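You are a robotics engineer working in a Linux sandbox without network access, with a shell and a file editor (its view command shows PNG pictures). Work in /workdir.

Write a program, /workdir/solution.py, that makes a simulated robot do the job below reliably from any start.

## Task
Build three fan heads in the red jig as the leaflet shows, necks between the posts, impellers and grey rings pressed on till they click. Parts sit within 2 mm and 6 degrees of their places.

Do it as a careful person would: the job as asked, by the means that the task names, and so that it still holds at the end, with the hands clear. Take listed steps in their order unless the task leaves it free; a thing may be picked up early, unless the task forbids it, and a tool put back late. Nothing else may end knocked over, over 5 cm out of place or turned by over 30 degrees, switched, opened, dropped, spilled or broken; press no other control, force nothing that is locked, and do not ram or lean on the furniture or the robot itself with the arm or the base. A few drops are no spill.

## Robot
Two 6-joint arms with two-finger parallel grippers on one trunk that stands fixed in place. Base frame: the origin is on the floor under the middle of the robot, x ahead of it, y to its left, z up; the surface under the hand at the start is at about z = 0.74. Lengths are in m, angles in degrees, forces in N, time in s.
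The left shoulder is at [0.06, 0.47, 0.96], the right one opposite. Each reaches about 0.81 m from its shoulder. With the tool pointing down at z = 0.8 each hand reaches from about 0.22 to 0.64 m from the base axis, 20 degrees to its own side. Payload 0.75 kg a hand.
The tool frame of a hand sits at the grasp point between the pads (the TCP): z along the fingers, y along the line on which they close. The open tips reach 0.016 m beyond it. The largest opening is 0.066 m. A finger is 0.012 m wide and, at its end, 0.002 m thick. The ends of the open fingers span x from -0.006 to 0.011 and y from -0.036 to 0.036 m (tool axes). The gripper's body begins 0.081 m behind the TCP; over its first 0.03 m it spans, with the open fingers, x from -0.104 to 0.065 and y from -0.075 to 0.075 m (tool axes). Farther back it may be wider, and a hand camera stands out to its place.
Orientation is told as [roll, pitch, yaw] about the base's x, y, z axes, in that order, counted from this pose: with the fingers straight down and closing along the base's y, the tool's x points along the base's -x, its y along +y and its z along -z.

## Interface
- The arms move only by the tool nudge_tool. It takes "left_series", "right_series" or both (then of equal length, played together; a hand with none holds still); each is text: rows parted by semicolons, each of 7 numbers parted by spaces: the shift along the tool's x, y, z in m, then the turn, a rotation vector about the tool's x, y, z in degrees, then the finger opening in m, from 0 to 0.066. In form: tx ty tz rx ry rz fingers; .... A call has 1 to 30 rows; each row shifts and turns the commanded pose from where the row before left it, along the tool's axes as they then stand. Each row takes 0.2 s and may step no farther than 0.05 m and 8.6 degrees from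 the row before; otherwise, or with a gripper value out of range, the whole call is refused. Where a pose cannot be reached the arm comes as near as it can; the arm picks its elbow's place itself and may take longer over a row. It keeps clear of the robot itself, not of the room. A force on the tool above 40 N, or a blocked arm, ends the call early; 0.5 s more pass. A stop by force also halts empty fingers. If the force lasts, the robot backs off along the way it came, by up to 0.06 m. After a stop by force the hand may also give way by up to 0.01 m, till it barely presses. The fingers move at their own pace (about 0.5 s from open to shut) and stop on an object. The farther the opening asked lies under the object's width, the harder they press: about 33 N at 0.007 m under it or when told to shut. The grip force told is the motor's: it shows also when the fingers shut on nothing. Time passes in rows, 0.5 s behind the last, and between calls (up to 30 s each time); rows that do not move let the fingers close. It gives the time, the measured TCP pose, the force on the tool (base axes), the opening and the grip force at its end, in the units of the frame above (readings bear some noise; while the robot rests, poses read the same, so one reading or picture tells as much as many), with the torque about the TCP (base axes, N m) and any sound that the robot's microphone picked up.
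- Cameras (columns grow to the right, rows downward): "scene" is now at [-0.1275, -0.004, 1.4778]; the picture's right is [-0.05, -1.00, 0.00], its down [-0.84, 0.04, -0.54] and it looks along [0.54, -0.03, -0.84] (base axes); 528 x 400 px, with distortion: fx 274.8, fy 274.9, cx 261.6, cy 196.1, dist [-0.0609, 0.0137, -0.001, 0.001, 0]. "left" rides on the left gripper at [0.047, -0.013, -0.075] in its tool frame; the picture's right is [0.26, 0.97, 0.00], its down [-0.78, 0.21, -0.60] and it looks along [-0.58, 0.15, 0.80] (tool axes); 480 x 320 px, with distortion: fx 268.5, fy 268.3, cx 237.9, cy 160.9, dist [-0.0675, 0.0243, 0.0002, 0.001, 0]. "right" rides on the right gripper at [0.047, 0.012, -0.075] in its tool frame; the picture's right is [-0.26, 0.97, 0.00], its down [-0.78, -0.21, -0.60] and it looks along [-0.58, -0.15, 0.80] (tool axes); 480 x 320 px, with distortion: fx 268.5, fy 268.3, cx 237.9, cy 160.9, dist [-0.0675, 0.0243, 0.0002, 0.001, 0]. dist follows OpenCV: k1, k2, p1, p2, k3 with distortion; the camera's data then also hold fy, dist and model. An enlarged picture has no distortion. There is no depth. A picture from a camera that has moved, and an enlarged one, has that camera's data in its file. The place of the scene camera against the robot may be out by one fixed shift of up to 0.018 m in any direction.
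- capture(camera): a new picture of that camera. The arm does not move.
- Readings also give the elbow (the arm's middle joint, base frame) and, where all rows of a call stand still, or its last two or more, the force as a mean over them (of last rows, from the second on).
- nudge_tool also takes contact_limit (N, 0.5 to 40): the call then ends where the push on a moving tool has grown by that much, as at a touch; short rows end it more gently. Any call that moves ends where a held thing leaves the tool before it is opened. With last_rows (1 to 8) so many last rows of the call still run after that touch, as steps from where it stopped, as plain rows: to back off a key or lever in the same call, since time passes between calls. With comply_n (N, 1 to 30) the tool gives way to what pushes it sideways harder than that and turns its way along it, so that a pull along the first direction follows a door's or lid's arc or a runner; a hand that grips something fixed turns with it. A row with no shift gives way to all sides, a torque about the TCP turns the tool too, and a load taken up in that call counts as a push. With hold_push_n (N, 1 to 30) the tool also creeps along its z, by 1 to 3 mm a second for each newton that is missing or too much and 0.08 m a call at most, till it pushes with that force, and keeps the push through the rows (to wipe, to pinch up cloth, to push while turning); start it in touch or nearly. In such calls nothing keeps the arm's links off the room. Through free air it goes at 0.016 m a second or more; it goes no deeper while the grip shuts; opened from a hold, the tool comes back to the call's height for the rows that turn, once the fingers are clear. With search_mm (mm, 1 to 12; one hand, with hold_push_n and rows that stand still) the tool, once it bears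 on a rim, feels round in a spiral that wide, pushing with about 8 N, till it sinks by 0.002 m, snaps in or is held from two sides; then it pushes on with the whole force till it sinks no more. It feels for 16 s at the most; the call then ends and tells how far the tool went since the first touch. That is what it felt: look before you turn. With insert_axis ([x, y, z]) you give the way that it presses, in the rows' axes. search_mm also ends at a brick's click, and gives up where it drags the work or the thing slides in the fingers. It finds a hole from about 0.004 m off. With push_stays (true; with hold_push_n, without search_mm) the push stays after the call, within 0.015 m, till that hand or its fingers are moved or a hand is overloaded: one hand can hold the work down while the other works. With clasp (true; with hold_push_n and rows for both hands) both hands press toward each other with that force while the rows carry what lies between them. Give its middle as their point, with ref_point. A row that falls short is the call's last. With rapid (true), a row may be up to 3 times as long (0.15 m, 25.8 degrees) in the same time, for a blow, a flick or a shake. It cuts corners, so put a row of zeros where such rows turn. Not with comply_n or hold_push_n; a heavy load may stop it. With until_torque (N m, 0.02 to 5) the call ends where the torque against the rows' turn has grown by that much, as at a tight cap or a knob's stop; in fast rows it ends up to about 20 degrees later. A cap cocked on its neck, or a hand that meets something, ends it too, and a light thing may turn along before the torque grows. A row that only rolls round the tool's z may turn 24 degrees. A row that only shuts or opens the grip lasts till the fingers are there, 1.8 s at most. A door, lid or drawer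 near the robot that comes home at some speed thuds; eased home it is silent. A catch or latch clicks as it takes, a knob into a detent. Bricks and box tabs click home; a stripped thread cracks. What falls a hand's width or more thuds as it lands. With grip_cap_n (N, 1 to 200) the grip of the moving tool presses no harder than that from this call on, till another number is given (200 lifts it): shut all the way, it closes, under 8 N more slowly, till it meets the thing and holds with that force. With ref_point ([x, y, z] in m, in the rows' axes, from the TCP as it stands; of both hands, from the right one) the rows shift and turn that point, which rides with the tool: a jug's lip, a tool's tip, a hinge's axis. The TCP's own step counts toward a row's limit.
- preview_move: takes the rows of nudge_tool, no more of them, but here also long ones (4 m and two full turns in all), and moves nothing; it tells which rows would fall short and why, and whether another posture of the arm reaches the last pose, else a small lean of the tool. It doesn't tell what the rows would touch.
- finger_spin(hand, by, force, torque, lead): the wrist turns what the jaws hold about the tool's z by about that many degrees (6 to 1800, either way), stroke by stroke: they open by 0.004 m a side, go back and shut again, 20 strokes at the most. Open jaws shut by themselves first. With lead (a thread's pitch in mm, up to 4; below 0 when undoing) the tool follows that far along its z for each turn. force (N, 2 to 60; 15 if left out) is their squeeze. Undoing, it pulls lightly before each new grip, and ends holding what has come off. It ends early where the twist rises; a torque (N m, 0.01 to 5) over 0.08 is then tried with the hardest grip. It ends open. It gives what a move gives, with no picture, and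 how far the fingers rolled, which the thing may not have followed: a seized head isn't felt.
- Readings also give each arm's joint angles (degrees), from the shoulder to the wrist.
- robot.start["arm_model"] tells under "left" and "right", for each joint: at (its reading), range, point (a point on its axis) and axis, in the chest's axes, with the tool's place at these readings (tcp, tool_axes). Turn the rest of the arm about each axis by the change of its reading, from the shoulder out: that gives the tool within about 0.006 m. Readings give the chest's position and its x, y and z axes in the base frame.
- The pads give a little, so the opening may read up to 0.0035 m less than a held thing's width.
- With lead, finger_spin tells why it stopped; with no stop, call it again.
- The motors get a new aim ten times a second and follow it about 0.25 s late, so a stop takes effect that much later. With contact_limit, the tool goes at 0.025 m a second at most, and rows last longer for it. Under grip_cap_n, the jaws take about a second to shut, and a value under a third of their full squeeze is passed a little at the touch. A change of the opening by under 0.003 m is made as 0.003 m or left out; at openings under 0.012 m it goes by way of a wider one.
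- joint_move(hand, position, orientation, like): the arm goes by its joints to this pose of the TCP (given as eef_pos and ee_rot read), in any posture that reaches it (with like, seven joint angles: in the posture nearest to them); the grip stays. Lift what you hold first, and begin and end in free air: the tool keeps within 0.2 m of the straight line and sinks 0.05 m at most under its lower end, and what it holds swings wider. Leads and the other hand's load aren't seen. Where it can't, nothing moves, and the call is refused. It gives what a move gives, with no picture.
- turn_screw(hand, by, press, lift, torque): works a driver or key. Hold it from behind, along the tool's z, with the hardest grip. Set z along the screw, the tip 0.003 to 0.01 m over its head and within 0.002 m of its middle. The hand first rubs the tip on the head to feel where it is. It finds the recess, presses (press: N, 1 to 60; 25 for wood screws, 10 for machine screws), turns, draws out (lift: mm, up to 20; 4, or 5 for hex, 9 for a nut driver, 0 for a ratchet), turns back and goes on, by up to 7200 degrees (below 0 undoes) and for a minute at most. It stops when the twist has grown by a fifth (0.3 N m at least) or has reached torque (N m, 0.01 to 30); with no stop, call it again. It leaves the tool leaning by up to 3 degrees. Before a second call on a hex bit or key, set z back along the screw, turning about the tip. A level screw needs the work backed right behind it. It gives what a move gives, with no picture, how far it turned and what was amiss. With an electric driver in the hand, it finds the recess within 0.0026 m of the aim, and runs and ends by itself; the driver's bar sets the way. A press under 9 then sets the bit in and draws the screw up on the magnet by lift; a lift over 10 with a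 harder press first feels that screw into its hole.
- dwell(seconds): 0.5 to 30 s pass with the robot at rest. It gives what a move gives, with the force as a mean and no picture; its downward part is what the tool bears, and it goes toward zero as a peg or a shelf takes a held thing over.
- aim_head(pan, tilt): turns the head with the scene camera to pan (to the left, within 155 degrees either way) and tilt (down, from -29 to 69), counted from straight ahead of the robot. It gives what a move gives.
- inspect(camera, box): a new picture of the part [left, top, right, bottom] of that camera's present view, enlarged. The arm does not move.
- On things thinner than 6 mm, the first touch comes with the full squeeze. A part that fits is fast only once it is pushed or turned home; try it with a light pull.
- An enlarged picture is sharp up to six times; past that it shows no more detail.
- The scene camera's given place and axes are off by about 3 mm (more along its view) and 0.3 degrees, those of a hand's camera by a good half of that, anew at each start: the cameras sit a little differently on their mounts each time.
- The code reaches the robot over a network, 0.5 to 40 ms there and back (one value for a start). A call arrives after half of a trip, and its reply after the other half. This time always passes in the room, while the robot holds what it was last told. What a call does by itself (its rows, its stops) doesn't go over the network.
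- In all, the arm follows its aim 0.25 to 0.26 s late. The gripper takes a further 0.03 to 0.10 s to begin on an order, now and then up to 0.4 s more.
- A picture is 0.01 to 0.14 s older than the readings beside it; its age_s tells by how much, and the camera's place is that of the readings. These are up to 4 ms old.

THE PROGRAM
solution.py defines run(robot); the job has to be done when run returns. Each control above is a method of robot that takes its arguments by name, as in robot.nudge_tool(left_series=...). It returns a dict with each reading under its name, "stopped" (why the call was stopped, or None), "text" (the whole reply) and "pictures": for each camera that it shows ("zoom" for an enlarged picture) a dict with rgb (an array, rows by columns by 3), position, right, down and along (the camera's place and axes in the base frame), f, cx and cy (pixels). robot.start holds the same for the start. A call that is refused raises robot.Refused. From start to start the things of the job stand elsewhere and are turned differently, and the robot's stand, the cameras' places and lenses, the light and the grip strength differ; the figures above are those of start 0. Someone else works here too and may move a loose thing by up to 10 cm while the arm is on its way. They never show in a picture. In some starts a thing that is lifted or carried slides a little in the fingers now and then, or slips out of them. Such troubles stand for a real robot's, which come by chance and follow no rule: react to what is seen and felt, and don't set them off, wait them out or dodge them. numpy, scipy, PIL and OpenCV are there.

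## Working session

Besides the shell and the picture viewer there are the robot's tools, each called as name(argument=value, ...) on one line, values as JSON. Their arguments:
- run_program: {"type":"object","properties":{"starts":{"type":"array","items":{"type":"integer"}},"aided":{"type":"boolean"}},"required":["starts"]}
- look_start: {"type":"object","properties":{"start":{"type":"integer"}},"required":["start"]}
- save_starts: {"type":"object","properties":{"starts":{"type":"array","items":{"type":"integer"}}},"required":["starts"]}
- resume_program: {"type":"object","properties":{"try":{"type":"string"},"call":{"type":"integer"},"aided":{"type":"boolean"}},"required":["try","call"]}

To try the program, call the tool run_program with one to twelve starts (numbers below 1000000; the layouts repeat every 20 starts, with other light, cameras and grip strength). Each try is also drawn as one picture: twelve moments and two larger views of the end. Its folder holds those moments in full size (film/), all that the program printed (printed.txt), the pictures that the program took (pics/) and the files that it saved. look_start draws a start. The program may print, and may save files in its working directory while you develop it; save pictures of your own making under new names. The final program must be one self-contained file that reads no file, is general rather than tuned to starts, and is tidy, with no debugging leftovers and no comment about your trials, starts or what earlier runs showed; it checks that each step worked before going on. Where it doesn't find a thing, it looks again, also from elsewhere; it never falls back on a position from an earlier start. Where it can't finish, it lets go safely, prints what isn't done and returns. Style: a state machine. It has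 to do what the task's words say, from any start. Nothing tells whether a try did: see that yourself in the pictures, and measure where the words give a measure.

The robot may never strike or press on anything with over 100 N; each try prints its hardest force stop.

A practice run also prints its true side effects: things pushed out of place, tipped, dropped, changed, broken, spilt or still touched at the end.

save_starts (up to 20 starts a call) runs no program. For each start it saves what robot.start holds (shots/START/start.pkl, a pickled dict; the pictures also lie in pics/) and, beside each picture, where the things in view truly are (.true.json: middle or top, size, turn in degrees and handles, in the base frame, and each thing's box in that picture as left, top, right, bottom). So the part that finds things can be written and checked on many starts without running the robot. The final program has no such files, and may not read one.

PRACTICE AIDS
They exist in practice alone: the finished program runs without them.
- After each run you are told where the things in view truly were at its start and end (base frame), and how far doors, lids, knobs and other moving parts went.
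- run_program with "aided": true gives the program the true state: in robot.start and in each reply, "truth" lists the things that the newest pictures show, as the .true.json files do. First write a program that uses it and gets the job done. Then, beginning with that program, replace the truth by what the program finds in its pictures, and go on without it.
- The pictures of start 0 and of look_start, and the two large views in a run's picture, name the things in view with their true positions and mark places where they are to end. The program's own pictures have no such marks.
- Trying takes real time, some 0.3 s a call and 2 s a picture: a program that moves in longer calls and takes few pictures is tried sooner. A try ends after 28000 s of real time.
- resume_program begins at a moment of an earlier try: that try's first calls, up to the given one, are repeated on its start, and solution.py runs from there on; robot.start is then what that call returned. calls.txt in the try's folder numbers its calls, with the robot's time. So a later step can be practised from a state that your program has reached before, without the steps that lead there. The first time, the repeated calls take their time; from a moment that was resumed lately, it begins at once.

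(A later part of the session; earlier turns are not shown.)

```bash
cd /workdir && cat src/c_*.py src/d_*.py
```

```text
# ---------------------------------------------------------------- vision

class Picture:
    """A picture with its lens and the pose of its camera in the world."""

    def __init__(self, data, camera):
        self.rgb = data["rgb"].astype(np.float32)
        self.size = np.array(self.rgb.shape[1::-1])
        self.focal = np.array([data["f"], data.get("fy", data["f"])])
        self.centre = np.array([data["cx"], data["cy"]])
        self.distortion = data.get("dist", np.zeros(5))
        self.camera = camera

    def project(self, points):
        local = (np.asarray(points, float) - self.camera.p) @ self.camera.R
        x, y = (np.clip(local[..., i] / np.maximum(local[..., 2], 1.0), -1.5, 1.5) for i in (0, 1))
        k1, k2, p1, p2 = self.distortion[:4]
        r2 = x * x + y * y
        gain = 1 + k1 * r2 + k2 * r2 * r2
        return self.centre + self.focal * np.stack([x * gain + 2 * p1 * x * y + p2 * (r2 + 2 * x * x),
                                                    y * gain + 2 * p2 * x * y + p1 * (r2 + 2 * y * y)], -1)

    def contains(self, pixels, border=4):
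        return ((pixels > border) & (pixels < self.size - 1 - border)).all(-1)

    def scale(self, point):
        """Pixels to a millimetre at that point."""
        return self.focal[0] / max((point - self.camera.p) @ self.camera.R[:, 2], 1.0)

    def trace(self, edges, pose):
        """Pixels of the edge samples, and the directions to their left."""
        pixels = self.project(pose @ edges[:, POINT])
        along = unit(self.project(pose @ (edges[:, POINT] + 0.01 * edges[:, TANGENT])) - pixels)
        return pixels, along[:, ::-1] * [1, -1]

    def visible(self, shape, pose, others=()):
        """The samples of the shape's edges that nothing known hides from this camera."""
        edges, eye = carried(shape.edges, pose), self.camera.p
        points = edges[:, POINT]
        seen = (unit(eye - points) * edges[:, FACE]).sum(1) > edges[:, LEAST]
        seen &= self.contains(self.project(points))
        for other, where, margin in [(shape, pose, -0.3)] + [(*thing, 1.0) for thing in others]:
            if other.solids and seen.any():
                seen[seen] = ~other.hides(where, eye, points[seen], margin)
        return shape.edges[seen]

    def find_edges(self, pixels, normals, contrast, reach):
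        """Offset along each normal to the likeliest edge of the expected contrast, and its strength."""
        steps = np.arange(-reach - 3, reach + 3.1, 0.5)
        lines = pixels[:, None] + steps[:, None] * normals[:, None]
        sideways = normals[:, None, ::-1] * [1, -1]
        colours = np.mean([sample(self.rgb, lines + k * sideways) for k in (-1.3, 0, 1.3)], axis=0)
        response = answer(2 * gaussian_filter1d(colours, 1.5, axis=1, order=1), contrast[:, None])
        before, here, after = response[:, :-2], response[:, 1:-1], response[:, 2:]
        steps = steps[1:-1]
        merit = here * (here >= before) * (here > after) * (np.abs(steps) <= reach) * np.exp(-(steps / reach) ** 2)
        best = np.arange(len(pixels)), merit.argmax(1)
        bend = np.minimum(before[best] - 2 * here[best] + after[best], -1e-6)
        offsets = steps[best[1]] + np.clip(0.25 * (before[best] - after[best]) / bend, -0.5, 0.5)
        return offsets, here[best] * (merit[best] > 0) * self.contains(pixels, 2)

    def slopes(self, stride):
        """How the colours change across and down the picture, blurred to suit steps of that many pixels."""
        blurred = cv2.GaussianBlur(self.rgb, (0, 0), 0.6 + 0.5 * stride)
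        slopes = np.stack([cv2.Sobel(blurred, -1, 1, 0), cv2.Sobel(blurred, -1, 0, 1)], -1) * stride / 8
        slopes[[0, -1]] = slopes[:, [0, -1]] = 0
        return slopes

    def score(self, slopes, pixels, normals, contrast):
        """For each row of pixels, how well they lie on edges with these normals and contrasts."""
        u, v = np.clip(np.rint(pixels).astype(int), 0, self.size - 1).transpose(2, 0, 1)
        response = answer(np.einsum("snck,nk->snc", slopes[v, u], normals), contrast)
        return (response / (np.abs(response) + 10)).mean(1)

    def search(self, edges, poses, radius):
        """The best of the poses, with the shift in the picture, up to radius, that lays its edges on the picture's."""
        stride = max(1.0, radius / 20)
        slopes = self.slopes(stride)
        shifts = np.mgrid[-radius:radius + 0.1:stride, -radius:radius + 0.1:stride].reshape(2, -1).T
        edges = edges[::max(1, len(edges) // 150)]
        results = []
        for pose in poses:
            pixels, normals = self.trace(edges, pose)
            scores = self.score(slopes, pixels + shifts[:, None], normals, edges[:, CONTRAST])
            results.append((scores.max(), pose, shifts[scores.argmax()]))
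        return max(results, key=lambda result: result[0])[1:]

    def plain(self, places):
        """Which places have no edge near them."""
        edgy = np.linalg.norm(self.slopes(2.0), axis=(2, 3)) > 12
        near = cv2.distanceTransform(np.uint8(~edgy), cv2.DIST_L2, 3)
        return sample(near, self.project(places)[:, None])[:, 0] > 28 * self.scale(places.mean(0))

    def scan(self, shape, yaws, places, apart):
        """The best few poses for an upright shape among all the places."""
        slopes, scores = self.slopes(1.5), []
        for yaw in yaws:
            pose = Pose(places.mean(0), rotation(z=yaw))
            edges = self.visible(shape, pose)
            edges = edges[::max(1, len(edges) // 60)]
            points, normals = edges[:, POINT] @ pose.R.T, self.trace(edges, pose)[1]
            scores.append(np.concatenate([self.score(slopes, self.project(some[:, None] + points), normals, edges[:, CONTRAST])
                                          for some in np.array_split(places, 1 + len(places) // 500)]))
        poses, yaws, scores = [], np.array(yaws)[np.argmax(scores, 0)], np.max(scores, 0)
        while len(poses) < 6 and scores.max() > 0.15:
            best = scores.argmax()
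            poses.append(Pose(places[best], rotation(z=yaws[best])))
            scores[np.linalg.norm(places - places[best], axis=1) < apart] = 0
        return poses


def grid(xs, ys, z, step):
    x, y = np.mgrid[xs[0]:xs[1]:step, ys[0]:ys[1]:step].reshape(2, -1)
    return np.c_[x, y, np.full(len(x), z)]


def given_camera(data):
    """The pose that the robot tells for a picture's camera, in its base frame."""
    return Pose(1000 * np.array(data["position"]),
                Rotation.from_matrix(np.c_[data["right"], data["down"], data["along"]]).as_matrix())


def sample(image, pixels):
    return cv2.remap(image, pixels.astype(np.float32), None, cv2.INTER_LINEAR, borderMode=cv2.BORDER_REPLICATE)


def answer(slopes, contrast):
    """How strongly slopes of colour show the expected contrast."""
    return np.where(contrast.any(-1), (slopes * contrast).sum(-1), np.linalg.norm(slopes, axis=-1))


class Fit:
    """The pose that lays a shape's edges on those in a picture.

    doubt: how far the guess may be out (three shifts, three turns about the world's axes).
    radius: how far to search round the guess, and round each of the other starts.
    slack: how far an edge may still lie from its place after that search.
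    match: the share of the edge samples in view that lie on an edge of the picture.
    """

    def __init__(self, picture, shape, guess, doubt, others=(), radius=0.0, starts=(), slack=1.3):
        self.picture, self.guess, self.doubt = picture, guess, np.array(doubt, float)
        self.pose, self.match, self.count = guess, 0.0, 0
        edges = picture.visible(shape, guess, others)
        if len(edges) < 12:
            return
        scale = picture.scale(guess.p)
        if radius:
            self.pose, shift = picture.search(edges, [guess, *starts], radius * scale)
            pixels, normals = picture.trace(edges, self.pose)
            self.adjust(edges, pixels + shift, normals, np.ones(len(edges)), 20.0)
        for reach in np.geomspace(max(2.5, slack * scale), max(1.5, 0.5 * scale), 3 if slack < 2 else 7):
            edges = picture.visible(shape, self.pose, others)
            if len(edges) < 12:
                return
            pixels, normals = picture.trace(edges, self.pose)
            offsets, strength = picture.find_edges(pixels, normals, edges[:, CONTRAST], reach)
            misses = self.adjust(edges, pixels + offsets[:, None] * normals, normals,
                                 np.clip(strength / 3 - 0.3, 0, 1.5), reach / 4)
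        self.edges, self.count = edges, len(edges)
        self.agrees = (np.abs(misses) < max(0.7, 0.2 * scale)) & (strength > 2)
        self.match = self.agrees.mean()

    def adjust(self, edges, targets, normals, weights, spread):
        """Robust Gauss-Newton steps toward the found edges; returns the misses in pixels."""
        def misses(pose):
            return ((self.picture.project(pose @ edges[:, POINT]) - targets) * normals).sum(1)

        for _ in range(4):
            miss = misses(self.pose)
            slopes = np.transpose([misses(self.pose.moved(step)) - miss for step in 1e-3 * np.eye(6)]) / 1e-3
            weighted = slopes.T * weights / (1 + (miss / spread) ** 2)
            self.firmness = weighted @ slopes
            pull = weighted @ miss + self.guess.step_to(self.pose) / self.doubt ** 2
            self.pose = self.pose.moved(-np.linalg.solve(self.firmness + np.diag(self.doubt ** -2.0), pull))
        return misses(self.pose)


# ---------------------------------------------------------------- the arms

FINGERS_DOWN = np.diag([-1.0, 1.0, -1.0])
GRIPPER_CORNERS = [(x, side * y, z) for x, y, z in ((-114, 22, -120), (-104, 22, -94), (-25, 75, -73), (60, 25, -70))
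                   for side in (-1, 1)]
STIFFNESS = np.array([1.35, 4.5, 4.0, 1.06, 1.45, 0.6])  # N m to a degree


class Stopped(Exception):
    """The robot ended a move early."""


def leaning(heading, tilt):
    """Tool axes with the fingers pointing down and toward the heading, the camera on top."""
    return rotation(z=heading) @ rotation(y=-tilt) @ FINGERS_DOWN @ rotation(z=180)


class Arm:
    """One arm: where its tool truly is, and how to get it elsewhere on soft, sticky joints."""

    def __init__(self, robot, name):
        self.robot, self.name = robot, name
        self.side = 1 if name == "left" else -1
        self.shoulder = np.array([60.0, 470.0 * self.side, 960.0])
        place = np.array([47.0, -12.45 * self.side, -75.0])
        along = unit(np.array([0, 0, -9.6]) - place)
        right = unit(np.cross(along, UP))
        self.mount = Pose(place, np.c_[right, np.cross(along, right), along])
        self.base, self.offsets, self.drift = Pose(), np.zeros(6), Pose()
        self.home = self.backward(Pose((300, 470 * self.side, 1000), leaning(30 * self.side, 10)))
        self.trim, self.clicks = np.zeros(6), 0
        self.read(dict(robot.start, stopped=None, text=""))
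        self.command, self.opening, self.in_step = self.joints.copy(), 66.0, False

    # -- kinematics

    def forward(self, q):
        upper = rotation(z=q[0]) @ rotation(y=q[1])
        fore = upper @ rotation(y=q[2])
        R = fore @ rotation(z=q[3]) @ rotation(y=q[4]) @ rotation(z=q[5])
        return Pose(self.shoulder + upper @ (60, 0, 300) + fore @ (0, 0, 300) + R @ (0, 0, 199.8), R)

    def backward(self, pose):
        wrist = pose @ (0, 0, -199.8) - self.shoulder
        upper, crook = np.hypot(60, 300), np.arctan2(60, 300)
        bend = np.arccos(np.clip((wrist @ wrist - upper ** 2 - 300 ** 2) / (2 * upper * 300), -1, 1))
        lift = np.arctan2(np.hypot(*wrist[:2]), wrist[2]) - np.arctan2(300 * np.sin(bend), upper + 300 * np.cos(bend))
        q = np.degrees([np.arctan2(wrist[1], wrist[0]), lift - crook, bend + crook])
        M = (rotation(z=q[0]) @ rotation(y=q[1] + q[2])).T @ pose.R
        return np.r_[q, np.degrees([np.arctan2(M[1, 2], M[0, 2]), np.arccos(np.clip(M[2, 2], -1, 1)),
                                    np.arctan2(M[2, 1], -M[2, 0])])]

    def tool_at(self, q):
        return self.drift @ self.base @ self.forward(q + self.offsets)

    def joints_for(self, tool):
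        return self.backward((self.drift @ self.base).inverse() @ tool) - self.offsets

    @property
    def tool(self):
        return self.tool_at(self.joints)

    def jacobian(self, frame):
        """How a frame that rides on the tool shifts and turns with each joint."""
        here = self.tool @ frame
        return np.transpose([here.step_to(self.tool_at(self.joints + step) @ frame) for step in 0.01 * np.eye(6)]) / 0.01

    def reaches(self, tool):
        q = self.joints_for(tool)
        x, _, z = ((self.base.inverse() @ tool) @ GRIPPER_CORNERS).T
        off_the_stand = ((x > 215) | (z > 900)).all()
        return off_the_stand and 28 < q[2] < 155 and 10 < q[4] < 120 and abs(q[5]) < 170

    def bearing(self, point):
        """The heading from the shoulder to a point."""
        x, y, _ = point - self.base @ self.shoulder
        return np.degrees(np.arctan2(y, x))

    def calibrate(self, sightings):
        """Fits the base's place and the joints' zeros to pairs of joint readings and true camera poses."""
        base = self.base

        def misses(x):
            self.base, self.offsets = base.moved(x[:6]), x[6:]
            return np.concatenate([x / [20, 20, 2, 0.1, 0.1, 0.5, 1, 1, 1, 1.5, 1.5, 1.5]] + [
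                camera.step_to(self.tool_at(q) @ self.mount) / [0.4, 0.4, 0.4, 0.12, 0.12, 0.12] for q, camera in sightings])

        self.drift = Pose()
        misses(least_squares(misses, np.r_[np.zeros(6), self.offsets], loss="soft_l1", f_scale=2).x)

    # -- talking to the robot

    def picture(self):
        return Picture(self.robot.capture(camera=self.name)["pictures"][self.name], self.tool @ self.mount)

    def read(self, reply):
        R = Rotation.from_euler("xyz", reply[self.name + "_ee_rot"], degrees=True).as_matrix() @ FINGERS_DOWN
        self.joints = self.backward(Pose(1000 * np.array(reply[self.name + "_eef_pos"]), R))
        self.width = 1000 * reply[self.name + "_width"]
        self.force = np.array(reply.get(self.name + "_mean force", reply[self.name + "_wrist_force"]))
        self.clicks += str(reply.get("heard")).count("snap")
        if reply["stopped"] or "out of reach" in reply["text"]:
            self.command, self.in_step = self.joints - self.lag(self.joints, 0), False
            raise Stopped(reply["stopped"] or "a pose was out of reach")

    def jump(self, q):
        """Commands the joints outright, which also puts our record of the command in step with the robot's."""
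        pose = self.forward(q)
        angles = Rotation.from_matrix(pose.R @ FINGERS_DOWN).as_euler("xyz", degrees=True)
        like = [-self.side * q[0], q[1], 0.0, q[2], -self.side * q[3], q[4], -self.side * q[5]]
        self.read(self.robot.joint_move(hand=self.name, position=(pose.p / 1000).tolist(),
                                        orientation=angles.tolist(), like=[float(angle) for angle in like]))
        self.command, self.in_step = q.copy(), True

    def rows(self, commands):
        """The steps between successive joint commands, each in the tool's axes."""
        poses = [self.forward(q) for q in commands]
        return np.array([Pose().step_to(before.inverse() @ after) for before, after in zip(poses, poses[1:])])

    def drive(self, *path, opening=None, rest=0, pace=45.0):
        """Commands the joints along straight legs, at pace mm a row."""
        self.opening = self.opening if opening is None else opening
        commands = [self.command]
        for goal in path:
            steps = self.rows(np.linspace(commands[-1], goal, 9))
            count = 8 * np.linalg.norm(steps.reshape(-1, 2, 3), axis=2) / (pace, 8)
            commands += list(np.linspace(commands[-1], goal, int(count.max()) + 2)[1:])
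        commands += commands[-1:] * rest
        rows = self.rows(commands)
        for first in range(0, len(rows), 30):
            series = "; ".join(" ".join("%.7f" % v for v in (*row[:3] / 1000, *row[3:], self.opening / 1000))
                               for row in rows[first:first + 30])
            self.read(self.robot.nudge_tool(**{self.name + "_series": series}))
            self.command = commands[min(first + 30, len(rows))]

    # -- moving in spite of sag and friction

    def lag(self, q, change):
        """How far the joints come to rest from their command, having moved by that change."""
        load = np.linalg.norm((self.forward(q).p - self.shoulder)[:2]) / 620
        sag = np.array([0, 1.3 * load, 0.6, 0, 0.1, 0])
        play = np.array([0.25, 0.8 * load, 0.38, 0.12, 0.15, 0.3])
        return sag - play * np.clip(change / [0.08, 0.1, 0.15, 0.15, 0.15, 0.2], -1, 1)

    def go(self, *tools, **options):
        """Moves the tool through the poses."""
        joints = [self.joints] + [self.joints_for(tool) for tool in tools]
        self.drive(*[q - self.lag(q, q - before) + self.trim for before, q in zip(joints, joints[1:])], **options)

    def error(self, frame, goal):
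        return (self.tool @ frame).step_to(goal)

    def step(self, frame, goal, push=0.0, **options):
        """One short move of a frame that rides on the tool, sparing the joints that would stick; push bears down."""
        slopes, weights = self.jacobian(frame), 1 / np.array([0.3, 0.3, 1, 0.5, 0.5, 2])
        matrix = np.vstack([slopes * weights[:, None], np.diag([1, 1, 1, 1, 1, 0.3])])
        wanted = np.r_[self.error(frame, goal) * weights, np.zeros(6)]
        change = np.linalg.lstsq(matrix, wanted, rcond=None)[0]
        if -0.7 < change[1] < 0:
            matrix[7, 1] = 1e3
            change = np.linalg.lstsq(matrix, wanted, rcond=None)[0]
        q = self.joints + change
        bend = -push * np.degrees(slopes[2] / 1000) / STIFFNESS
        self.drive(q - self.lag(q, change + bend) + self.trim + bend, **options)
        return q - self.joints

    def steer(self, frame, goal, level, height, tries=6):
        """Steps through free air till the frame is within those distances of the goal."""
        for attempt in range(tries + 1):
            error = self.error(frame, goal)
            if np.hypot(*error[:2]) < level and abs(error[2]) < height:
                return True
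            if attempt < tries:
                self.trim += 0.3 * np.clip(self.step(frame, goal), -0.3, 0.3)
        return False
```

```bash
cd /workdir && cat src/e_*.py src/f_*.py
```

```text
# ---------------------------------------------------------------- the bench

def apart(a, b):
    """Level distance between two points."""
    return np.linalg.norm(np.subtract(a, b)[..., :2], axis=-1)


class Part:
    """A part: loose while it has no seat, and done once it is checked to be home."""

    def __init__(self, kind, pose):
        self.kind, self.pose, self.seat = kind, pose, None
        self.clicked = self.done = False
        self.misses = 0

    @property
    def thing(self):
        return self.kind.shape, self.pose


class Bench:
    """What stands on the bench, as the scene camera and the hands have seen it."""

    def __init__(self, robot):
        self.robot, self.parts, self.free_places = robot, [], np.zeros((0, 3))
        self.wide = self.camera = self.base = None
        self.mistakes = []

    def things(self, near, but=None, within=150):
        """Shapes and poses of the jig and of the parts near a point."""
        return [(JIG, Pose())] + [part.thing for part in self.parts
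                                  if part is not but and apart(part.pose.p, near) < within]

    def tallest(self, but=None):
        return max([POST_HEIGHT] + [part.pose.p[2] + part.kind.height for part in self.parts if part is not but])

    def zoom(self, corners):
        """An enlarged picture that holds the corners, with its camera's pose in the base frame."""
        pixels, size = self.wide.project(corners), self.wide.size
        middle, half = (pixels.min(0) + pixels.max(0)) / 2, size / 2 * (np.ptp(pixels, axis=0) / size).max()
        middle = np.clip(middle, half, size - half)
        frame = [int(v) for v in np.r_[middle - half, middle + half]]
        data = self.robot.inspect(camera="scene", box=frame)["pictures"]["zoom"]
        return Picture(data, given_camera(data))

    def find_jig(self, pan, tilt):
        """Aims the head and places the scene camera and the robot's base in the world."""
        self.robot.aim_head(pan=pan, tilt=tilt)
        data = self.robot.capture(camera="scene")["pictures"]["scene"]
        self.wide = Picture(data, given_camera(data))
        for guess in self.wide.scan(JIG, range(-24, 25, 8), grid((330, 760), (-260, 260), JIG_HEIGHT, 5), 60)[:3]:
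            picture = self.zoom(guess @ [(x, y, 0) for x in (-100, 100) for y in (-200, 200)])
            fit = Fit(picture, JIG, guess, [20, 20, 10, 0.2, 0.2, 8], radius=10, slack=6)
            if fit.match > 0.55:
                self.camera = fit.pose.inverse() @ picture.camera
                self.base = Pose(np.r_[fit.pose.p[:2], JIG_HEIGHT], rotation(z=fit.pose.yaw)).inverse()
                return True
        return False

    def survey(self):
        """Finds the loose parts anew, and the places where there is room to stand one."""
        sightings, free = [], []
        for x in (260, 520):
            for y in range(-660, 400, 240):
                picture = self.zoom([(x + dx, y + dy, JIG_HEIGHT) for dx in (-40, 320) for dy in (-40, 280)])
                picture.camera = self.camera
                places = self.base @ grid((x, x + 260), (y, y + 240), JIG_HEIGHT + TRAY, 2.5)
                plain = picture.plain(places)
                free.append(places[plain])
                if not plain.all():
                    sightings += self.sight_parts(picture, places[~plain])
        self.free_places = np.vstack(free)
        self.parts = [part for part in self.parts if part.seat is not None]
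        for match, kind, pose in sorted(sightings, key=lambda sighting: -sighting[0]):
            wanted = sum(part.kind is kind for part in self.parts) < len(SEATS)
            refuted = sum(other.kind is kind and apart(other.pose.p, pose.p) < 8 for other in self.mistakes) > 1
            if wanted and not refuted and all(apart(pose.p, part.pose.p) > kind.radius + part.kind.radius - 8 for part in self.parts):
                self.parts.append(Part(kind, pose))

    def sight_parts(self, picture, places):
        for kind in LEAFLET_ORDER:
            for guess in picture.scan(kind.shape, [0, 13, 26, 39] if kind is IMPELLER else [0], places, 25):
                fit = Fit(picture, kind.shape, guess, [5, 5, 1.5, 0.3, 0.3, 10], radius=3, starts=kind.turned(guess))
                if fit.match > 0.55:
                    yield fit.match, kind, fit.pose

    def free_spot(self, part):
        """A clear place between the arms to stand a part on."""
        places = self.free_places
        for place in places[np.argsort(apart(places, self.base @ (345, 0, 0)))[:6000:15]]:
            clear = (apart(places, place) < 30).sum() > 0.97 * np.pi * (30 / 2.5) ** 2
            if clear and all(apart(other.pose.p, place) > 100 for other in self.parts if other is not part):
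                return Pose((*place[:2], MAT))
        return None

    def forget(self, part):
        """Notes that a part is not where it was thought to be."""
        self.parts.remove(part)
        self.mistakes.append(part)

    def in_seat(self, seat, kind):
        return next((part for part in self.parts if part.seat == seat and part.kind is kind), None)

    def missing(self, seats):
        """The kinds and seats still to be done, in the leaflet's order."""
        done = [(part.kind, part.seat) for part in self.parts if part.done]
        return [(kind, seat) for kind in LEAFLET_ORDER for seat in seats if (kind, seat) not in done]


# ---------------------------------------------------------------- planning

GRIP_POINT = np.array([1.0, 0.0, 15.0])


def holding(kind, pose, heading, tilt):
    """The tool's pose when it holds a part that stands there."""
    R = leaning(heading + (pose.yaw if kind is BARREL else 0), tilt)
    return Pose(pose @ (0, 0, kind.grip_height) - R @ GRIP_POINT, R)


def holds(arm, kind, pose, things):
    """The ways for an arm to hold a part there, as cost and heading, under what has to stay the same in a carry."""
    skin = np.vstack([gripper_skin(kind.opening), gripper_skin(2 * kind.grip_radius)])
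    ways = {}
    for tilt in (21, 26, 30, 33, 36, 39, 42, 45):
        for heading in range(-100, 101, 4):
            tool = holding(kind, pose, heading, tilt)
            if not (arm.reaches(tool) and arm.reaches(Pose((*tool.p[:2], 115), tool.R))):
                continue
            q = arm.joints_for(tool)
            cost = abs(tilt - 30) / 6 + ((abs(q[5]) - 145) / 50) ** 2 + max(0, 55 - q[2]) ** 2 / 150
            if cost > 10:
                continue
            points = tool @ skin
            margins = 0.1 * np.linalg.norm(points - tool @ GRIP_POINT, axis=1).clip(10, 120)
            gaps = [shape.distance(where, points) for shape, where in things] + [points[:, 2] - min(pose.p[2], TRAY)]
            room = (gaps / margins).min()
            key = tilt, q[5] > 0, heading if kind is BARREL else 0
            if room > 0.2:
                ways[key] = min(ways.get(key, (np.inf,)), (cost + 3 / room, heading))
    return ways


class Carry:
    """How one arm takes a part to a goal: its seat, or a place where the other arm takes over."""

    def __init__(self, arm, part, goal, seat, starts, ends):
        self.arm, self.part, self.goal, self.seat, self.cost = arm, part, goal, seat, np.inf
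        self.origin = part.pose, part.seat
        for key in starts.keys() & ends.keys():
            cost = starts[key][0] + ends[key][0]
            if cost < self.cost:
                self.cost, self.tilt, self.first_heading, self.last_heading = cost, key[0], starts[key][1], ends[key][1]

    @property
    def first_tool(self):
        return holding(self.part.kind, self.part.pose, self.first_heading, self.tilt)

    @property
    def last_tool(self):
        return holding(self.part.kind, self.goal, self.last_heading, self.tilt)

    def turn_back(self):
        """Makes the place that the part came from the goal."""
        (self.goal, self.seat), self.last_heading = self.origin, self.first_heading


def plan_carry(bench, arms, part, seat):
    """The best next carry to bring a part to a seat, or None."""
    def ways(pose):
        return [holds(arm, part.kind, pose, bench.things(pose.p, part, 210)) for arm in arms]

    goal = SEATS[seat].raised(part.kind.seated)
    starts, ends = ways(part.pose), ways(goal)
    best = min((Carry(arm, part, goal, seat, *pair) for arm, *pair in zip(arms, starts, ends)), key=lambda c: c.cost)
    spot = bench.free_spot(part) if best.cost > 8 else None
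    if spot is not None:
        middles = ways(spot)
        for first in range(len(arms)):
            carry = Carry(arms[first], part, spot, None, starts[first], middles[first])
            carry.cost += 3 + min(Carry(arm, part, goal, seat, *pair).cost for arm, *pair in zip(arms, middles, ends))
            best = min(best, carry, key=lambda c: c.cost)
    return best if np.isfinite(best.cost) else None
```

```bash
cd /workdir && cat src/g_*.py; cat dev/ed.py dev/lg.sh dev/calls.py dev/fits.py dev/stat.py; ls runs
```

```text
# ---------------------------------------------------------------- the job

PATIENCE = 90  # states that one part of one head may take
HEAD_AIMS = (0, 45), (12, 40), (-12, 52)
FINGERTIPS = Pose(GRIP_POINT)


class Job:
    """The state machine.  Each state is a method that does one step, checks it and returns the next state."""

    def __init__(self, robot):
        self.robot, self.bench = robot, Bench(robot)
        self.arms = [Arm(robot, name) for name in ("left", "right")]
        self.seats, self.wanted, self.spent = list(range(len(SEATS))), None, Counter()
        self.arm, self.carry, self.part, self.target = self.arms[0], None, None, None
        self.held, self.best_match = None, 0.0  # the part's pose in the tool, and how well it has been seen there

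    def run(self):
        state = self.begin
        while state and self.spent[self.wanted] < PATIENCE + 20:
            self.spent[self.wanted] += 1
            try:
                state = self.abandon() if self.spent[self.wanted] == PATIENCE else state()
            except (Stopped, self.robot.Refused) as reason:
                state = self.setback(f"a move was cut short: {reason}", self.recover)
        missing = [f"{kind.name} of head {seat + 1}" for kind, seat in self.bench.missing(range(len(SEATS)))]
        print("Not done: " + ", ".join(missing) if missing else "All three fan heads are built.")

    def setback(self, what, state):
        print(f"{self.wanted[0].name}, head {self.wanted[1] + 1}: {what}" if self.wanted else what)
        return state

    # -- looking

    def gripper(self):
        return gripper_shape(self.arm.width), self.arm.tool

    def sight(self, picture, doubt, radius=0.0, starts=(), slack=1.3):
        """Fits the part to a picture, round where it is thought to be."""
        others = self.bench.things(self.part.pose.p, self.part, 110) + [self.gripper()]
        return Fit(picture, self.part.kind.shape, self.part.pose, doubt, others, radius, starts, slack)

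    def sight_anyhow(self, picture, doubt, enough):
        """Like sight, but widens the search to other places and tilts till the match is good enough."""
        best, pose = self.sight(picture, doubt), self.part.pose
        for radius, tilt in ((4, 8), (12, 20)):
            if best.match < enough:
                starts = [pose.moved([0, 0, 0, *rotation(z=way) @ (tilt, 0, 0)]) for way in range(0, 360, 60)]
                fit = self.sight(picture, [5, 5, 3, 8, 8, 10], radius, starts + self.part.kind.turned(pose), 2.5)
                best = fit if fit.match > best.match + 0.05 else best
        return best

    def register(self, picture):
        """Corrects the arm's idea of its place by the jig."""
        others = [self.gripper()] + [part.thing for part in self.bench.parts if part is self.part or part.seat is not None]
        fit = Fit(picture, JIG, Pose(), [1.5, 1.5, 1.5, 0.3, 0.3, 0.3], others, radius=3)
        if fit.match > 0.6 and fit.count > 30:
            self.arm.drift = fit.pose.inverse() @ self.arm.drift
            picture.camera = self.arm.tool @ self.arm.mount

    def grips(self):
        """Whether the fingers are shut on something as wide as the part."""
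        return self.arm.opening == 0 and abs(self.arm.width + 1.6 - 2 * self.part.kind.grip_radius) < 3.5

    def watch(self, over_jig=True):
        """Measures how the part sits in the fingers and where it is; False if it is not seen there."""
        arm, part = self.arm, self.part
        picture, part.pose = arm.picture(), arm.tool @ self.held
        fit = self.sight_anyhow(picture, [0.5, 0.5, 0.3, 1, 1, 2], max(0.5, 0.8 * self.best_match))
        if fit.match < 0.4 or not self.grips():
            return False
        part.pose, self.held = fit.pose, arm.tool.inverse() @ fit.pose
        self.best_match = fit.match
        if over_jig:
            self.register(picture)
            part.pose = arm.tool @ self.held
        return True

    def askew(self):
        """Whether the part has slid too far in the fingers to be fitted as planned."""
        kind = self.part.kind
        planned = self.carry.last_tool.inverse() @ self.carry.goal
        shift = np.linalg.norm(self.held @ (0, 0, kind.grip_height) - GRIP_POINT)
        return shift > 5 or (planned.inverse() @ self.held).tilt > 9

    # -- moving

    def cruising(self, tool):
        """The tool's pose straight above, where it and what it holds clear everything."""
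        lowest = self.part.kind.grip_height + 14 if self.held else 22
        return tool.raised(max(0, self.bench.tallest(self.part if self.held else None) + lowest + 18 - tool.p[2]))

    def travel(self, tool, **options):
        self.arm.go(self.cruising(self.arm.tool), self.cruising(tool), tool, rest=1, **options)

    def park(self, *arms):
        for arm in arms:
            if np.abs(arm.joints - arm.home).max() > 5:
                arm.go(arm.tool.raised(max(0, 110 - arm.tool.p[2])))
                arm.drive(arm.home, opening=66.0)

    def bear_down(self, place, push):
        """Pushes the held part down with that many newtons, and steers it toward the place."""
        self.arm.step(self.held, place.raised((self.arm.tool @ self.held).p[2]), push=push, rest=1)

    def let_go(self):
        arm, part = self.arm, self.part
        part.pose, self.held = arm.tool @ self.held, None
        arm.drive(opening=part.kind.opening, rest=2)
        arm.go(arm.tool.raised(15), arm.tool.raised(35), rest=1)

    # -- states: getting ready

    def begin(self):
        """Clears the view and finds the jig."""
        for arm in self.arms:
            arm.jump(arm.home)
        if not any(self.bench.find_jig(*aim) for aim in HEAD_AIMS):
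            return self.setback("the jig is not to be seen", self.finish)
        return self.calibrate

    def calibrate(self):
        """Learns how each arm errs from views of the jig and of its own fingers."""
        for self.arm in self.arms:
            self.arm.base, self.arm.offsets = self.bench.base, np.zeros(6)
            learnt = self.study_jig()
            self.park(self.arm)
            if not learnt:
                self.spent[None] += PATIENCE // 4
                return self.setback(f"the {self.arm.name} hand does not see the jig well", self.begin)
        return self.survey

    def study_jig(self):
        arm, sightings, mounts = self.arm, [], []
        for y, back, height, turn, tilt, opening in ((95, 40, 130, 25, 40, 66), (0, 140, 140, 45, 50, 66), (95, 0, 80, 15, 30, 45),
                                                     (48, 60, 100, 55, 38, 45), (95, 60, 110, -25, 40, 66), (48, 20, 80, -18, 30, 55)):
            above = np.array([0, y * arm.side, height])
            bearing = arm.bearing(above)
            views = (Pose(above - rotation(z=bearing)[:, 0] * distance, leaning(bearing + arm.side * turn, tilt))
                     for distance in range(back, 300, 5))
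            view = next(filter(arm.reaches, views), None)
            if view is None:
                continue
            arm.go(view, opening=opening, rest=2)
            picture = arm.picture()
            jig = Fit(picture, JIG, Pose(), [25, 25, 15, 4, 4, 4], [self.gripper()], 12 if sightings else 40, slack=4 if sightings else 8)
            fingers = Fit(picture, *self.gripper(), [1.5, 1.5, 1.5, 0.2, 0.2, 0.2], radius=3)
            if fingers.match > 0.6:
                mounts.append(arm.mount.step_to(fingers.pose.inverse() @ picture.camera))
            if jig.match > 0.7:
                sightings.append((arm.joints, jig.pose.inverse() @ picture.camera))
                arm.calibrate(sightings)
        if len(sightings) < 3 or not mounts:
            return False
        arm.mount = arm.mount.moved(np.median(mounts, axis=0))
        arm.calibrate(sightings)
        return True

    def survey(self):
        """Finds the loose parts."""
        self.park(*self.arms)
        self.bench.survey()
        return self.choose

    def choose(self):
        """Picks the leaflet's next step, and a part and an arm for it."""
        bench = self.bench
        if not bench.missing(self.seats):
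            return self.inspect
        self.wanted = kind, seat = bench.missing(self.seats)[0]
        loose = sorted((part for part in bench.parts if part.kind is kind and part.seat is None),
                       key=lambda part: (part is not self.part, apart(part.pose.p, SEATS[seat].p)))
        parts = [bench.in_seat(seat, kind)] if bench.in_seat(seat, kind) else loose
        self.carry = next(filter(None, (plan_carry(bench, self.arms, part, seat) for part in parts)), None)
        if self.carry is None:
            return self.setback("none is found within reach", self.look_again)
        self.arm, self.part = self.carry.arm, self.carry.part
        self.park(*(arm for arm in self.arms if arm is not self.arm))
        return self.approach

    def look_again(self):
        """Turns the head for another view of the bench."""
        self.spent[self.wanted] += 15
        if self.spent[self.wanted] >= PATIENCE:
            return self.abandon
        self.park(*self.arms)
        first = self.spent[self.wanted] // 16 % len(HEAD_AIMS)
        if not any(self.bench.find_jig(*aim) for aim in HEAD_AIMS[first:] + HEAD_AIMS[:first]):
            return self.setback("the jig is not to be seen", self.finish)
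        return self.survey

    # -- states: fetching a part

    def approach(self):
        """Looks at the part from above."""
        arm, part = self.arm, self.part
        arm.drift, arm.trim = Pose(), np.zeros(6)
        self.travel(self.carry.first_tool.raised(45), opening=66.0)
        fit = self.sight(arm.picture(), [8, 8, 0.3, 0.5, 0.5, 10], 16, part.kind.turned(part.pose))
        if fit.match < 0.5:
            self.bench.forget(part)
            return self.setback("it is not where it was", self.survey)
        moved, part.pose = apart(fit.pose.p, part.pose.p) > 7, fit.pose
        return self.choose if moved else self.grasp

    def grasp(self):
        """Brings the fingertips down round the part and shuts them."""
        arm, part, kind = self.arm, self.part, self.part.kind
        clear = kind.height - kind.grip_height + 9
        arm.go(self.carry.first_tool.raised(clear), opening=kind.opening, rest=1)
        fit = self.sight(arm.picture(), [2, 2, 0.3, 0.5, 0.5, 3], 4)
        if fit.match < 0.45:
            return self.approach
        part.pose = fit.pose
        self.carry.origin = part.pose, part.seat
        goal = (self.carry.first_tool @ FINGERTIPS).raised(-min(part.misses, 3))
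        arm.steer(FINGERTIPS, goal.raised(clear), 1.5, 4)
        arm.steer(FINGERTIPS, goal.raised(1.5), 2.0, 2.5)
        arm.steer(FINGERTIPS, goal, 1.3, 0.7, 10)
        if np.linalg.norm(arm.error(FINGERTIPS, goal)[:3]) > 2.8 + part.misses:
            return self.setback("the fingers do not get round it", self.approach)
        arm.drive(opening=0.0, rest=3)
        self.held, self.best_match = arm.tool.inverse() @ part.pose, 0.7
        if not self.grips():
            part.misses += 1
            self.let_go()
            return self.setback("the fingers missed it", self.approach)
        return self.lift

    def lift(self):
        self.part.seat, self.part.misses, self.arm.trim = None, 0, np.zeros(6)
        self.arm.go(self.arm.tool.raised(25), rest=1)
        if not self.watch(over_jig=False):
            return self.lose_sight
        return self.transport

    def transport(self):
        """Carries the part to a little above its goal."""
        arm, part, carry = self.arm, self.part, self.carry
        if self.askew() and carry.origin[1] is None:
            carry.turn_back()
        if carry.seat is None:
            self.travel(carry.last_tool.raised(14))
            return self.put_down
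        below = self.bench.in_seat(carry.seat, SITS_ON.get(part.kind))
        yaw = 0 if part.kind is BARREL else (carry.last_tool @ self.held).yaw
        self.target = Pose((below.pose if below else carry.goal).p * (1, 1, 0), rotation(z=yaw))
        self.travel(self.target.raised(part.kind.entry + 18) @ self.held.inverse())
        return self.align

    def put_down(self):
        """Stands the part on the bench, to be taken up anew."""
        arm, part, carry = self.arm, self.part, self.carry
        self.watch(over_jig=False)
        taken_at = (self.held.inverse() @ GRIP_POINT)[2]
        goal = (carry.last_tool @ FINGERTIPS).raised(taken_at - part.kind.grip_height)
        arm.step(FINGERTIPS, goal.raised(3))
        arm.step(FINGERTIPS, goal, push=2.5)
        self.let_go()
        part.pose = Pose((*part.pose.p[:2], carry.goal.p[2]), rotation(z=part.pose.yaw))
        return self.choose

    # -- states: fitting a part

    def align(self):
        """Centres the part just over the mouth of what it goes into."""
        arm, kind = self.arm, self.part.kind
        for height in (kind.entry + 5, kind.mouth + 3)[int((arm.tool @ self.held).p[2] < kind.entry):]:
            if not self.watch():
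                return self.lose_sight
            if self.askew() and self.carry.origin[1] is None:
                return self.setback("it has slid in the fingers", self.transport)
            arm.steer(self.held, self.target.raised(height), 0.9, 1.5)
        if np.hypot(*arm.error(self.held, self.target)[:2]) > 1.6:
            return self.setback("the arm does not settle", self.align)
        return self.lower

    def lower(self):
        """Lets the part down till it rests on the one below."""
        arm, part, kind = self.arm, self.part, self.part.kind
        part.seat, arm.clicks = self.carry.seat, 0
        for push in (2, 2, 2, 4, 6, 8):
            arm.step(self.held, self.target.raised(max(kind.seated, (arm.tool @ self.held).p[2] - 7)), push=push, rest=1)
            if not self.watch():
                return self.lose_sight
            if part.pose.p[2] < kind.seated + kind.leeway and part.pose.tilt < 4:
                return self.press if kind.clicks and not part.clicked else self.settle
            if apart(part.pose.p, self.target.p) > 1.8:
                break
        part.seat = None
        arm.go(arm.tool.raised(max(4, kind.mouth + 5 - part.pose.p[2])), rest=1)
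        return self.setback("it sticks", self.align)

    def press(self):
        """Presses harder and harder till the click."""
        arm, part = self.arm, self.part
        for push in range(9, 34, 3):
            if arm.clicks or np.linalg.norm(arm.force) > 35:
                break
            self.bear_down(self.target, push)
            if push % 6 == 0 and not arm.clicks:
                if not (self.watch() and part.pose.tilt < 5 and apart(part.pose.p, self.target.p) < 2.5):
                    break
        self.bear_down(self.target, 1)
        part.clicked = arm.clicks > 0
        return self.release

    def settle(self):
        """Presses the part home lightly, and nudges it to the middle of the seat."""
        middle = Pose(SEATS[self.part.seat].p, self.target.R)
        self.bear_down(self.target, 7)
        for _ in range(6):
            self.bear_down(middle, 1)
            if apart((self.arm.tool @ self.held).p, middle.p) < 0.6:
                break
        return self.release

    def release(self):
        self.let_go()
        self.arm.drive(opening=66.0, rest=2)
        return self.verify

    def verify(self):
        """Looks whether the part is home; if it is not, it will be taken up again."""
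        arm, part, kind = self.arm, self.part, self.part.kind
        home = SEATS[part.seat].raised(kind.seated)
        for second_look in (False, True):
            if second_look:
                self.travel(self.carry.last_tool.raised(50), opening=66.0)
            picture = arm.picture()
            self.register(picture)
            fit = self.sight_anyhow(picture, [1, 1, 0.5, 1, 1, 3], 0.6)
            if fit.match < 0.45:
                continue
            part.pose, (x, y, z) = fit.pose, fit.pose.p - home.p
            turn = fit.pose.yaw if kind is BARREL else 0
            if np.hypot(x, y) < 2 and abs(z) < kind.leeway and max(fit.pose.tilt, abs(turn)) < 4:
                if kind.clicks and not part.clicked:
                    return self.setback("no click was heard", self.choose)
                part.pose, part.done = Pose(home.p + (x, y, 0), rotation(z=fit.pose.yaw)), True
                return self.choose
        if fit.match < 0.45:
            self.bench.forget(part)
            return self.setback("it is not in its seat", self.survey)
        return self.setback("it does not sit right", self.choose)

    # -- states: mishaps and the end

    def lose_sight(self):
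        """The part is not seen in the fingers: it is put back if it is still felt there."""
        if not self.grips():
            return self.setback("it slipped out of the fingers", self.recover)
        if self.part.seat is not None:
            return self.release
        self.carry.turn_back()
        return self.setback("it is not seen in the fingers", self.transport)

    def recover(self):
        """Lifts the hand clear after a stop, and goes on from what it then holds."""
        arm, part = self.arm, self.part
        fitting = self.held and part.seat is not None
        if fitting:
            part.clicked |= arm.clicks > 0
            self.let_go()
        for stopped in (arm for arm in self.arms if not arm.in_step):
            stopped.go(stopped.tool.raised(np.clip(120 - stopped.tool.p[2], 0, 15 if fitting else 45)))
            stopped.jump(stopped.command)
        if self.wanted is None:
            return self.begin
        if self.held and self.grips():
            return self.transport
        if self.held:
            self.held, seat = None, self.carry.seat
            if seat is not None and apart(arm.tool @ GRIP_POINT, SEATS[seat].p) < 40:
                part.pose, part.seat = self.target.raised(part.kind.seated), seat
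            else:
                self.bench.parts.remove(part)
        arm.go(self.cruising(arm.tool))
        arm.drive(opening=66.0, rest=3)
        return self.verify if part in self.bench.parts and part.seat is not None and not part.done else self.survey

    def abandon(self):
        """Gives up the head in hand, after putting down what the fingers hold."""
        if self.wanted is None:
            return self.finish
        self.seats = [seat for seat in self.seats if seat != self.wanted[1]]
        if not self.held:
            return self.choose
        self.carry.turn_back()
        return self.transport if self.part.seat is None and self.carry.seat is None else self.release

    def inspect(self):
        """Looks the finished heads over once more."""
        self.park(*self.arms)
        return self.finish

    def finish(self):
        self.park(*self.arms)
        return None
def sub(f,a,b):
    f='/workdir/src/'+f; s=open(f).read(); assert s.count(a)==1,(f,a,s.count(a)); open(f,'w').write(s.replace(a,b))
#!/bin/sh
# lg.sh RUN FROM TO : log lines without the jig fits
awk -v a=$2 -v b=$3 '$1>=a && $1<=b' /workdir/runs/$1/log.txt | grep -v "fit jig" | cut -c1-${4:-150}
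"""calls.py RUN FROM TO"""
import pickle,sys,numpy as np
np.set_printoptions(linewidth=200,suppress=True,precision=1)
for n,t,o in pickle.load(open('/workdir/runs/'+sys.argv[1]+'/log.pkl','rb')):
    if n in('nudge_tool','joint_move') and int(sys.argv[2])<=o['n']<=int(sys.argv[3]):
        h=t.get('hand') or ('left' if 'left_series' in t else 'right')
        print(o['n'],h[0],np.array(o[h+'_eef_pos'])*1000,o[h+'_ee_rot'],'w%.1f'%(1000*o[h+'_width']),'f',o[h+'_wrist_force'],np.delete(o[h+'_joint angles'],2),t.get(h+'_series','').count(';')+1)
"""fits.py RUN n1,n2,... [cols scale]: overlays of logged fits at those call numbers"""
exec(open('/workdir/dev/dl.py').read())
def load(run):
    L=pickle.load(open(run+'/log.pkl','rb')); P={o['n']:o for n,t,o in L if n in('capture','inspect')}
    return L,P
def pose(t): return Pose(t[1],t[2])
def picture(P,o):
    d=dict(list(P[o['n']]['pictures'].values())[0]); d['rgb']=cv2.imdecode(d['rgb'],1); return Picture(d,pose(o['camera']))
if __name__=='__main__':
    L,P=load(sys.argv[1]); ims=[]; k=float(sys.argv[4]) if len(sys.argv)>4 else 1
    for c in map(int,sys.argv[2].split(',')):
        F=[o for n,t,o in L if n=='fit' and o['n']==c]
        if not F:
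            im=cv2.resize(cv2.imdecode(list(P[c]['pictures'].values())[0]['rgb'],1)[...,::-1],None,fx=k,fy=k)
        else:
            pic=picture(P,F[0]); im=cv2.resize(pic.rgb[...,::-1],None,fx=k,fy=k,interpolation=cv2.INTER_CUBIC).clip(0,255).astype(np.uint8)
        for o in F:
            if not o['count']: continue
            pic.camera=pose(o['camera'])
            for u,g in zip(pic.project(pose(o['pose'])@o['edges'][:,POINT]),o['agrees']): cv2.circle(im,tuple(np.round(((u+.5)*k-.5)*16).astype(int)),10,(0,255,0) if g else (0,0,255),-1,cv2.LINE_AA,4)
        im=np.ascontiguousarray(im); cv2.putText(im,str(c),(4,16),0,.55,(0,255,255),1); ims.append(im)
    sheet(ims,int(sys.argv[3]) if len(sys.argv)>3 else 3)
"""match statistics per state and shape, from log.txt files"""
import sys,re,collections,numpy as np
M=collections.defaultdict(list); J=collections.defaultdict(list)
for r in sys.argv[1:]:
    st=None; last={}
    for l in open(r+'/log.txt'):
        w=l.split()
        if w[2].isupper() and w[2] not in('SEATED','FOUND'): st=w[2]
        m=re.search(r'fit (.*) (\d\.\d\d)/(\d+) \[(.*)\]',l)
        if m:
            k=(m[1][-8:],st); key=(w[0],k)
            if key in last: M[k][last[key]]=max(M[k][last[key]],float(m[2]))
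            else: last[key]=len(M[k]); M[k].append(float(m[2]))
            if m[1]=='jig' and st!='CALIBRATE': J[st].append([int(m[3])]+[float(x) for x in m[4].split()])
for n in sorted({k[0] for k in M}): print(n,' '.join('%s %.2f/%.2f'%(k[1][:5].lower(),min(v),np.median(v)) for k,v in M.items() if k[0]==n))
for k,v in J.items(): v=np.array(v); print('jig',k,'count min',v[:,0].min(),'rms',np.sqrt((v[:,1:]**2).mean(0)).round(2),'max',abs(v[:,1:]).max(0))
002_start0
003_start0
004_start0
005_start0
006_start0
007_start0
008_start0
009_start0
010_start1
010_start2
011_start3
012_start0
012_start4
013_start106
013_start219
013_start28
013_start337
013_start51
014_start6
015_start12
016_start0
017_start0
018_start39
019_start20
020_start41
020_start42
020_start43
020_start44
```

```bash
cd /workdir && sh dev/lg.sh 020_start44 178 215 && python3 dev/fits.py runs/020_start44 181,185,204 3 1.3
```

```text
 178   220       fit motor 0.95/61 [-0.1  0.3  0.   0.   0.  -0. ]
 181   223 LIFT w 16.2 e [ 1.2 -0.9  0.4 -0.3 -0.7 -1.1]
 183   224       fit motor 0.96/48 [-0.3  0.8 -0.  -1.1 -0.5 -0. ]
 183   224     watch True slide [-0.3  0.8 -0.  -1.1 -0.5 -0. ]
 183   224 TRANSPORT
 184   227 PUT_DOWN
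 185   227       fit motor 0.60/50 [-0.   0.   0.2  0.   0.1 -0. ]
 185   227       fit motor 0.67/48 [-0.3  1.3  1.2  4.2  1.2  0.1]
 185   227       fit motor 0.67/49 [-1.3  0.8  1.2  2.7  4.1  0.1]
 185   227     watch True slide [-0.3  1.3  1.2  4.2  1.2  0.1]
 187   228     push 2.5 f [-0.7  1.1  6.2]
 191   236 APPROACH left motor [-206.8    6.1   -9.7] seat 0 t30 h-72/-52 c3
 194   244       fit motor 0.73/63 [ 0.  -3.3  0.   0.   0.   5.5]
 194   244 GRASP
 196   245       fit motor 0.70/63 [-0.3  0.   0.1 -0.   0.1 -0. ]
 200   249 LIFT w 16.2 e [-0.7  0.5 -0.6 -0.3  0.5 -0.2]
 202   250       fit motor 0.81/48 [ 0.3 -0.   0.1 -0.1  0.5 -0. ]
 202   250     watch True slide [ 0.3 -0.   0.1 -0.1  0.5 -0. ]
 202   250 TRANSPORT
 203   252 ALIGN
 204   252       fit motor 0.61/49 [-0. -0.  0. -0.  0. -0.]
 204   252       fit motor 0.70/50 [ 2.   0.1  0.7  0.3 -6.  -0.4]
 204   252     watch True slide [ 2.   0.1  0.7  0.3 -6.  -0.4] at [ 1.8  0.4 29.   0.4 -6.  -0.3] f [0.1 0.1 4. ]
 208   254       fit motor 0.88/50 [ 0.   0.  -0.1  0.1 -0.  -0. ]
 208   254     watch True slide [ 0.   0.  -0.1  0.1 -0.  -0. ] at [-0.1 -0.  13.4 -0.3 -0.7  4.4] f [-11.6   6.8   2.6]
 208   254 LOWER [ 0.1  0.  -4.4  0.3  0.7 -4.4]
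 209   255     push 2 f [-10.2   6.6   3.1]
 210   255       fit motor 0.89/47 [-0.1  0.1 -0.   0.1  0.1 -0. ]
 210   255     watch True slide [-0.1  0.1 -0.   0.1  0.1 -0. ] at [-0.2  0.4  4.5  0.4 -0.2  3.8] f [-10.2   6.6   3.1]
 211   256     push 2 f [-11.2   6.9   7.1]
 212   256       fit motor 0.89/47 [-0.   0.1 -0.   0.1  0.1 -0. ]
 212   256     watch True slide [-0.   0.1 -0.   0.1  0.1 -0. ] at [ 0.2  0.   1.6  0.6 -0.3  3.1] f [-11.2   6.9   7.1]
 212   256 SETTLE
 213   258     push 7 f [ 1.6 -2.  10.1]
 214   258     push 1 f [-8.8  6.   5.6]
 215   259     push 1 f [-7.2  4.4  5.1]Traceback (most recent call last):
  File "/workdir/dev/fits.py", line 14, in <module>
    im=cv2.resize(cv2.imdecode(list(P[c]['pictures'].values())[0]['rgb'],1)[...,::-1],None,fx=k,fy=k)
                                    ~^^^
KeyError: 181
```

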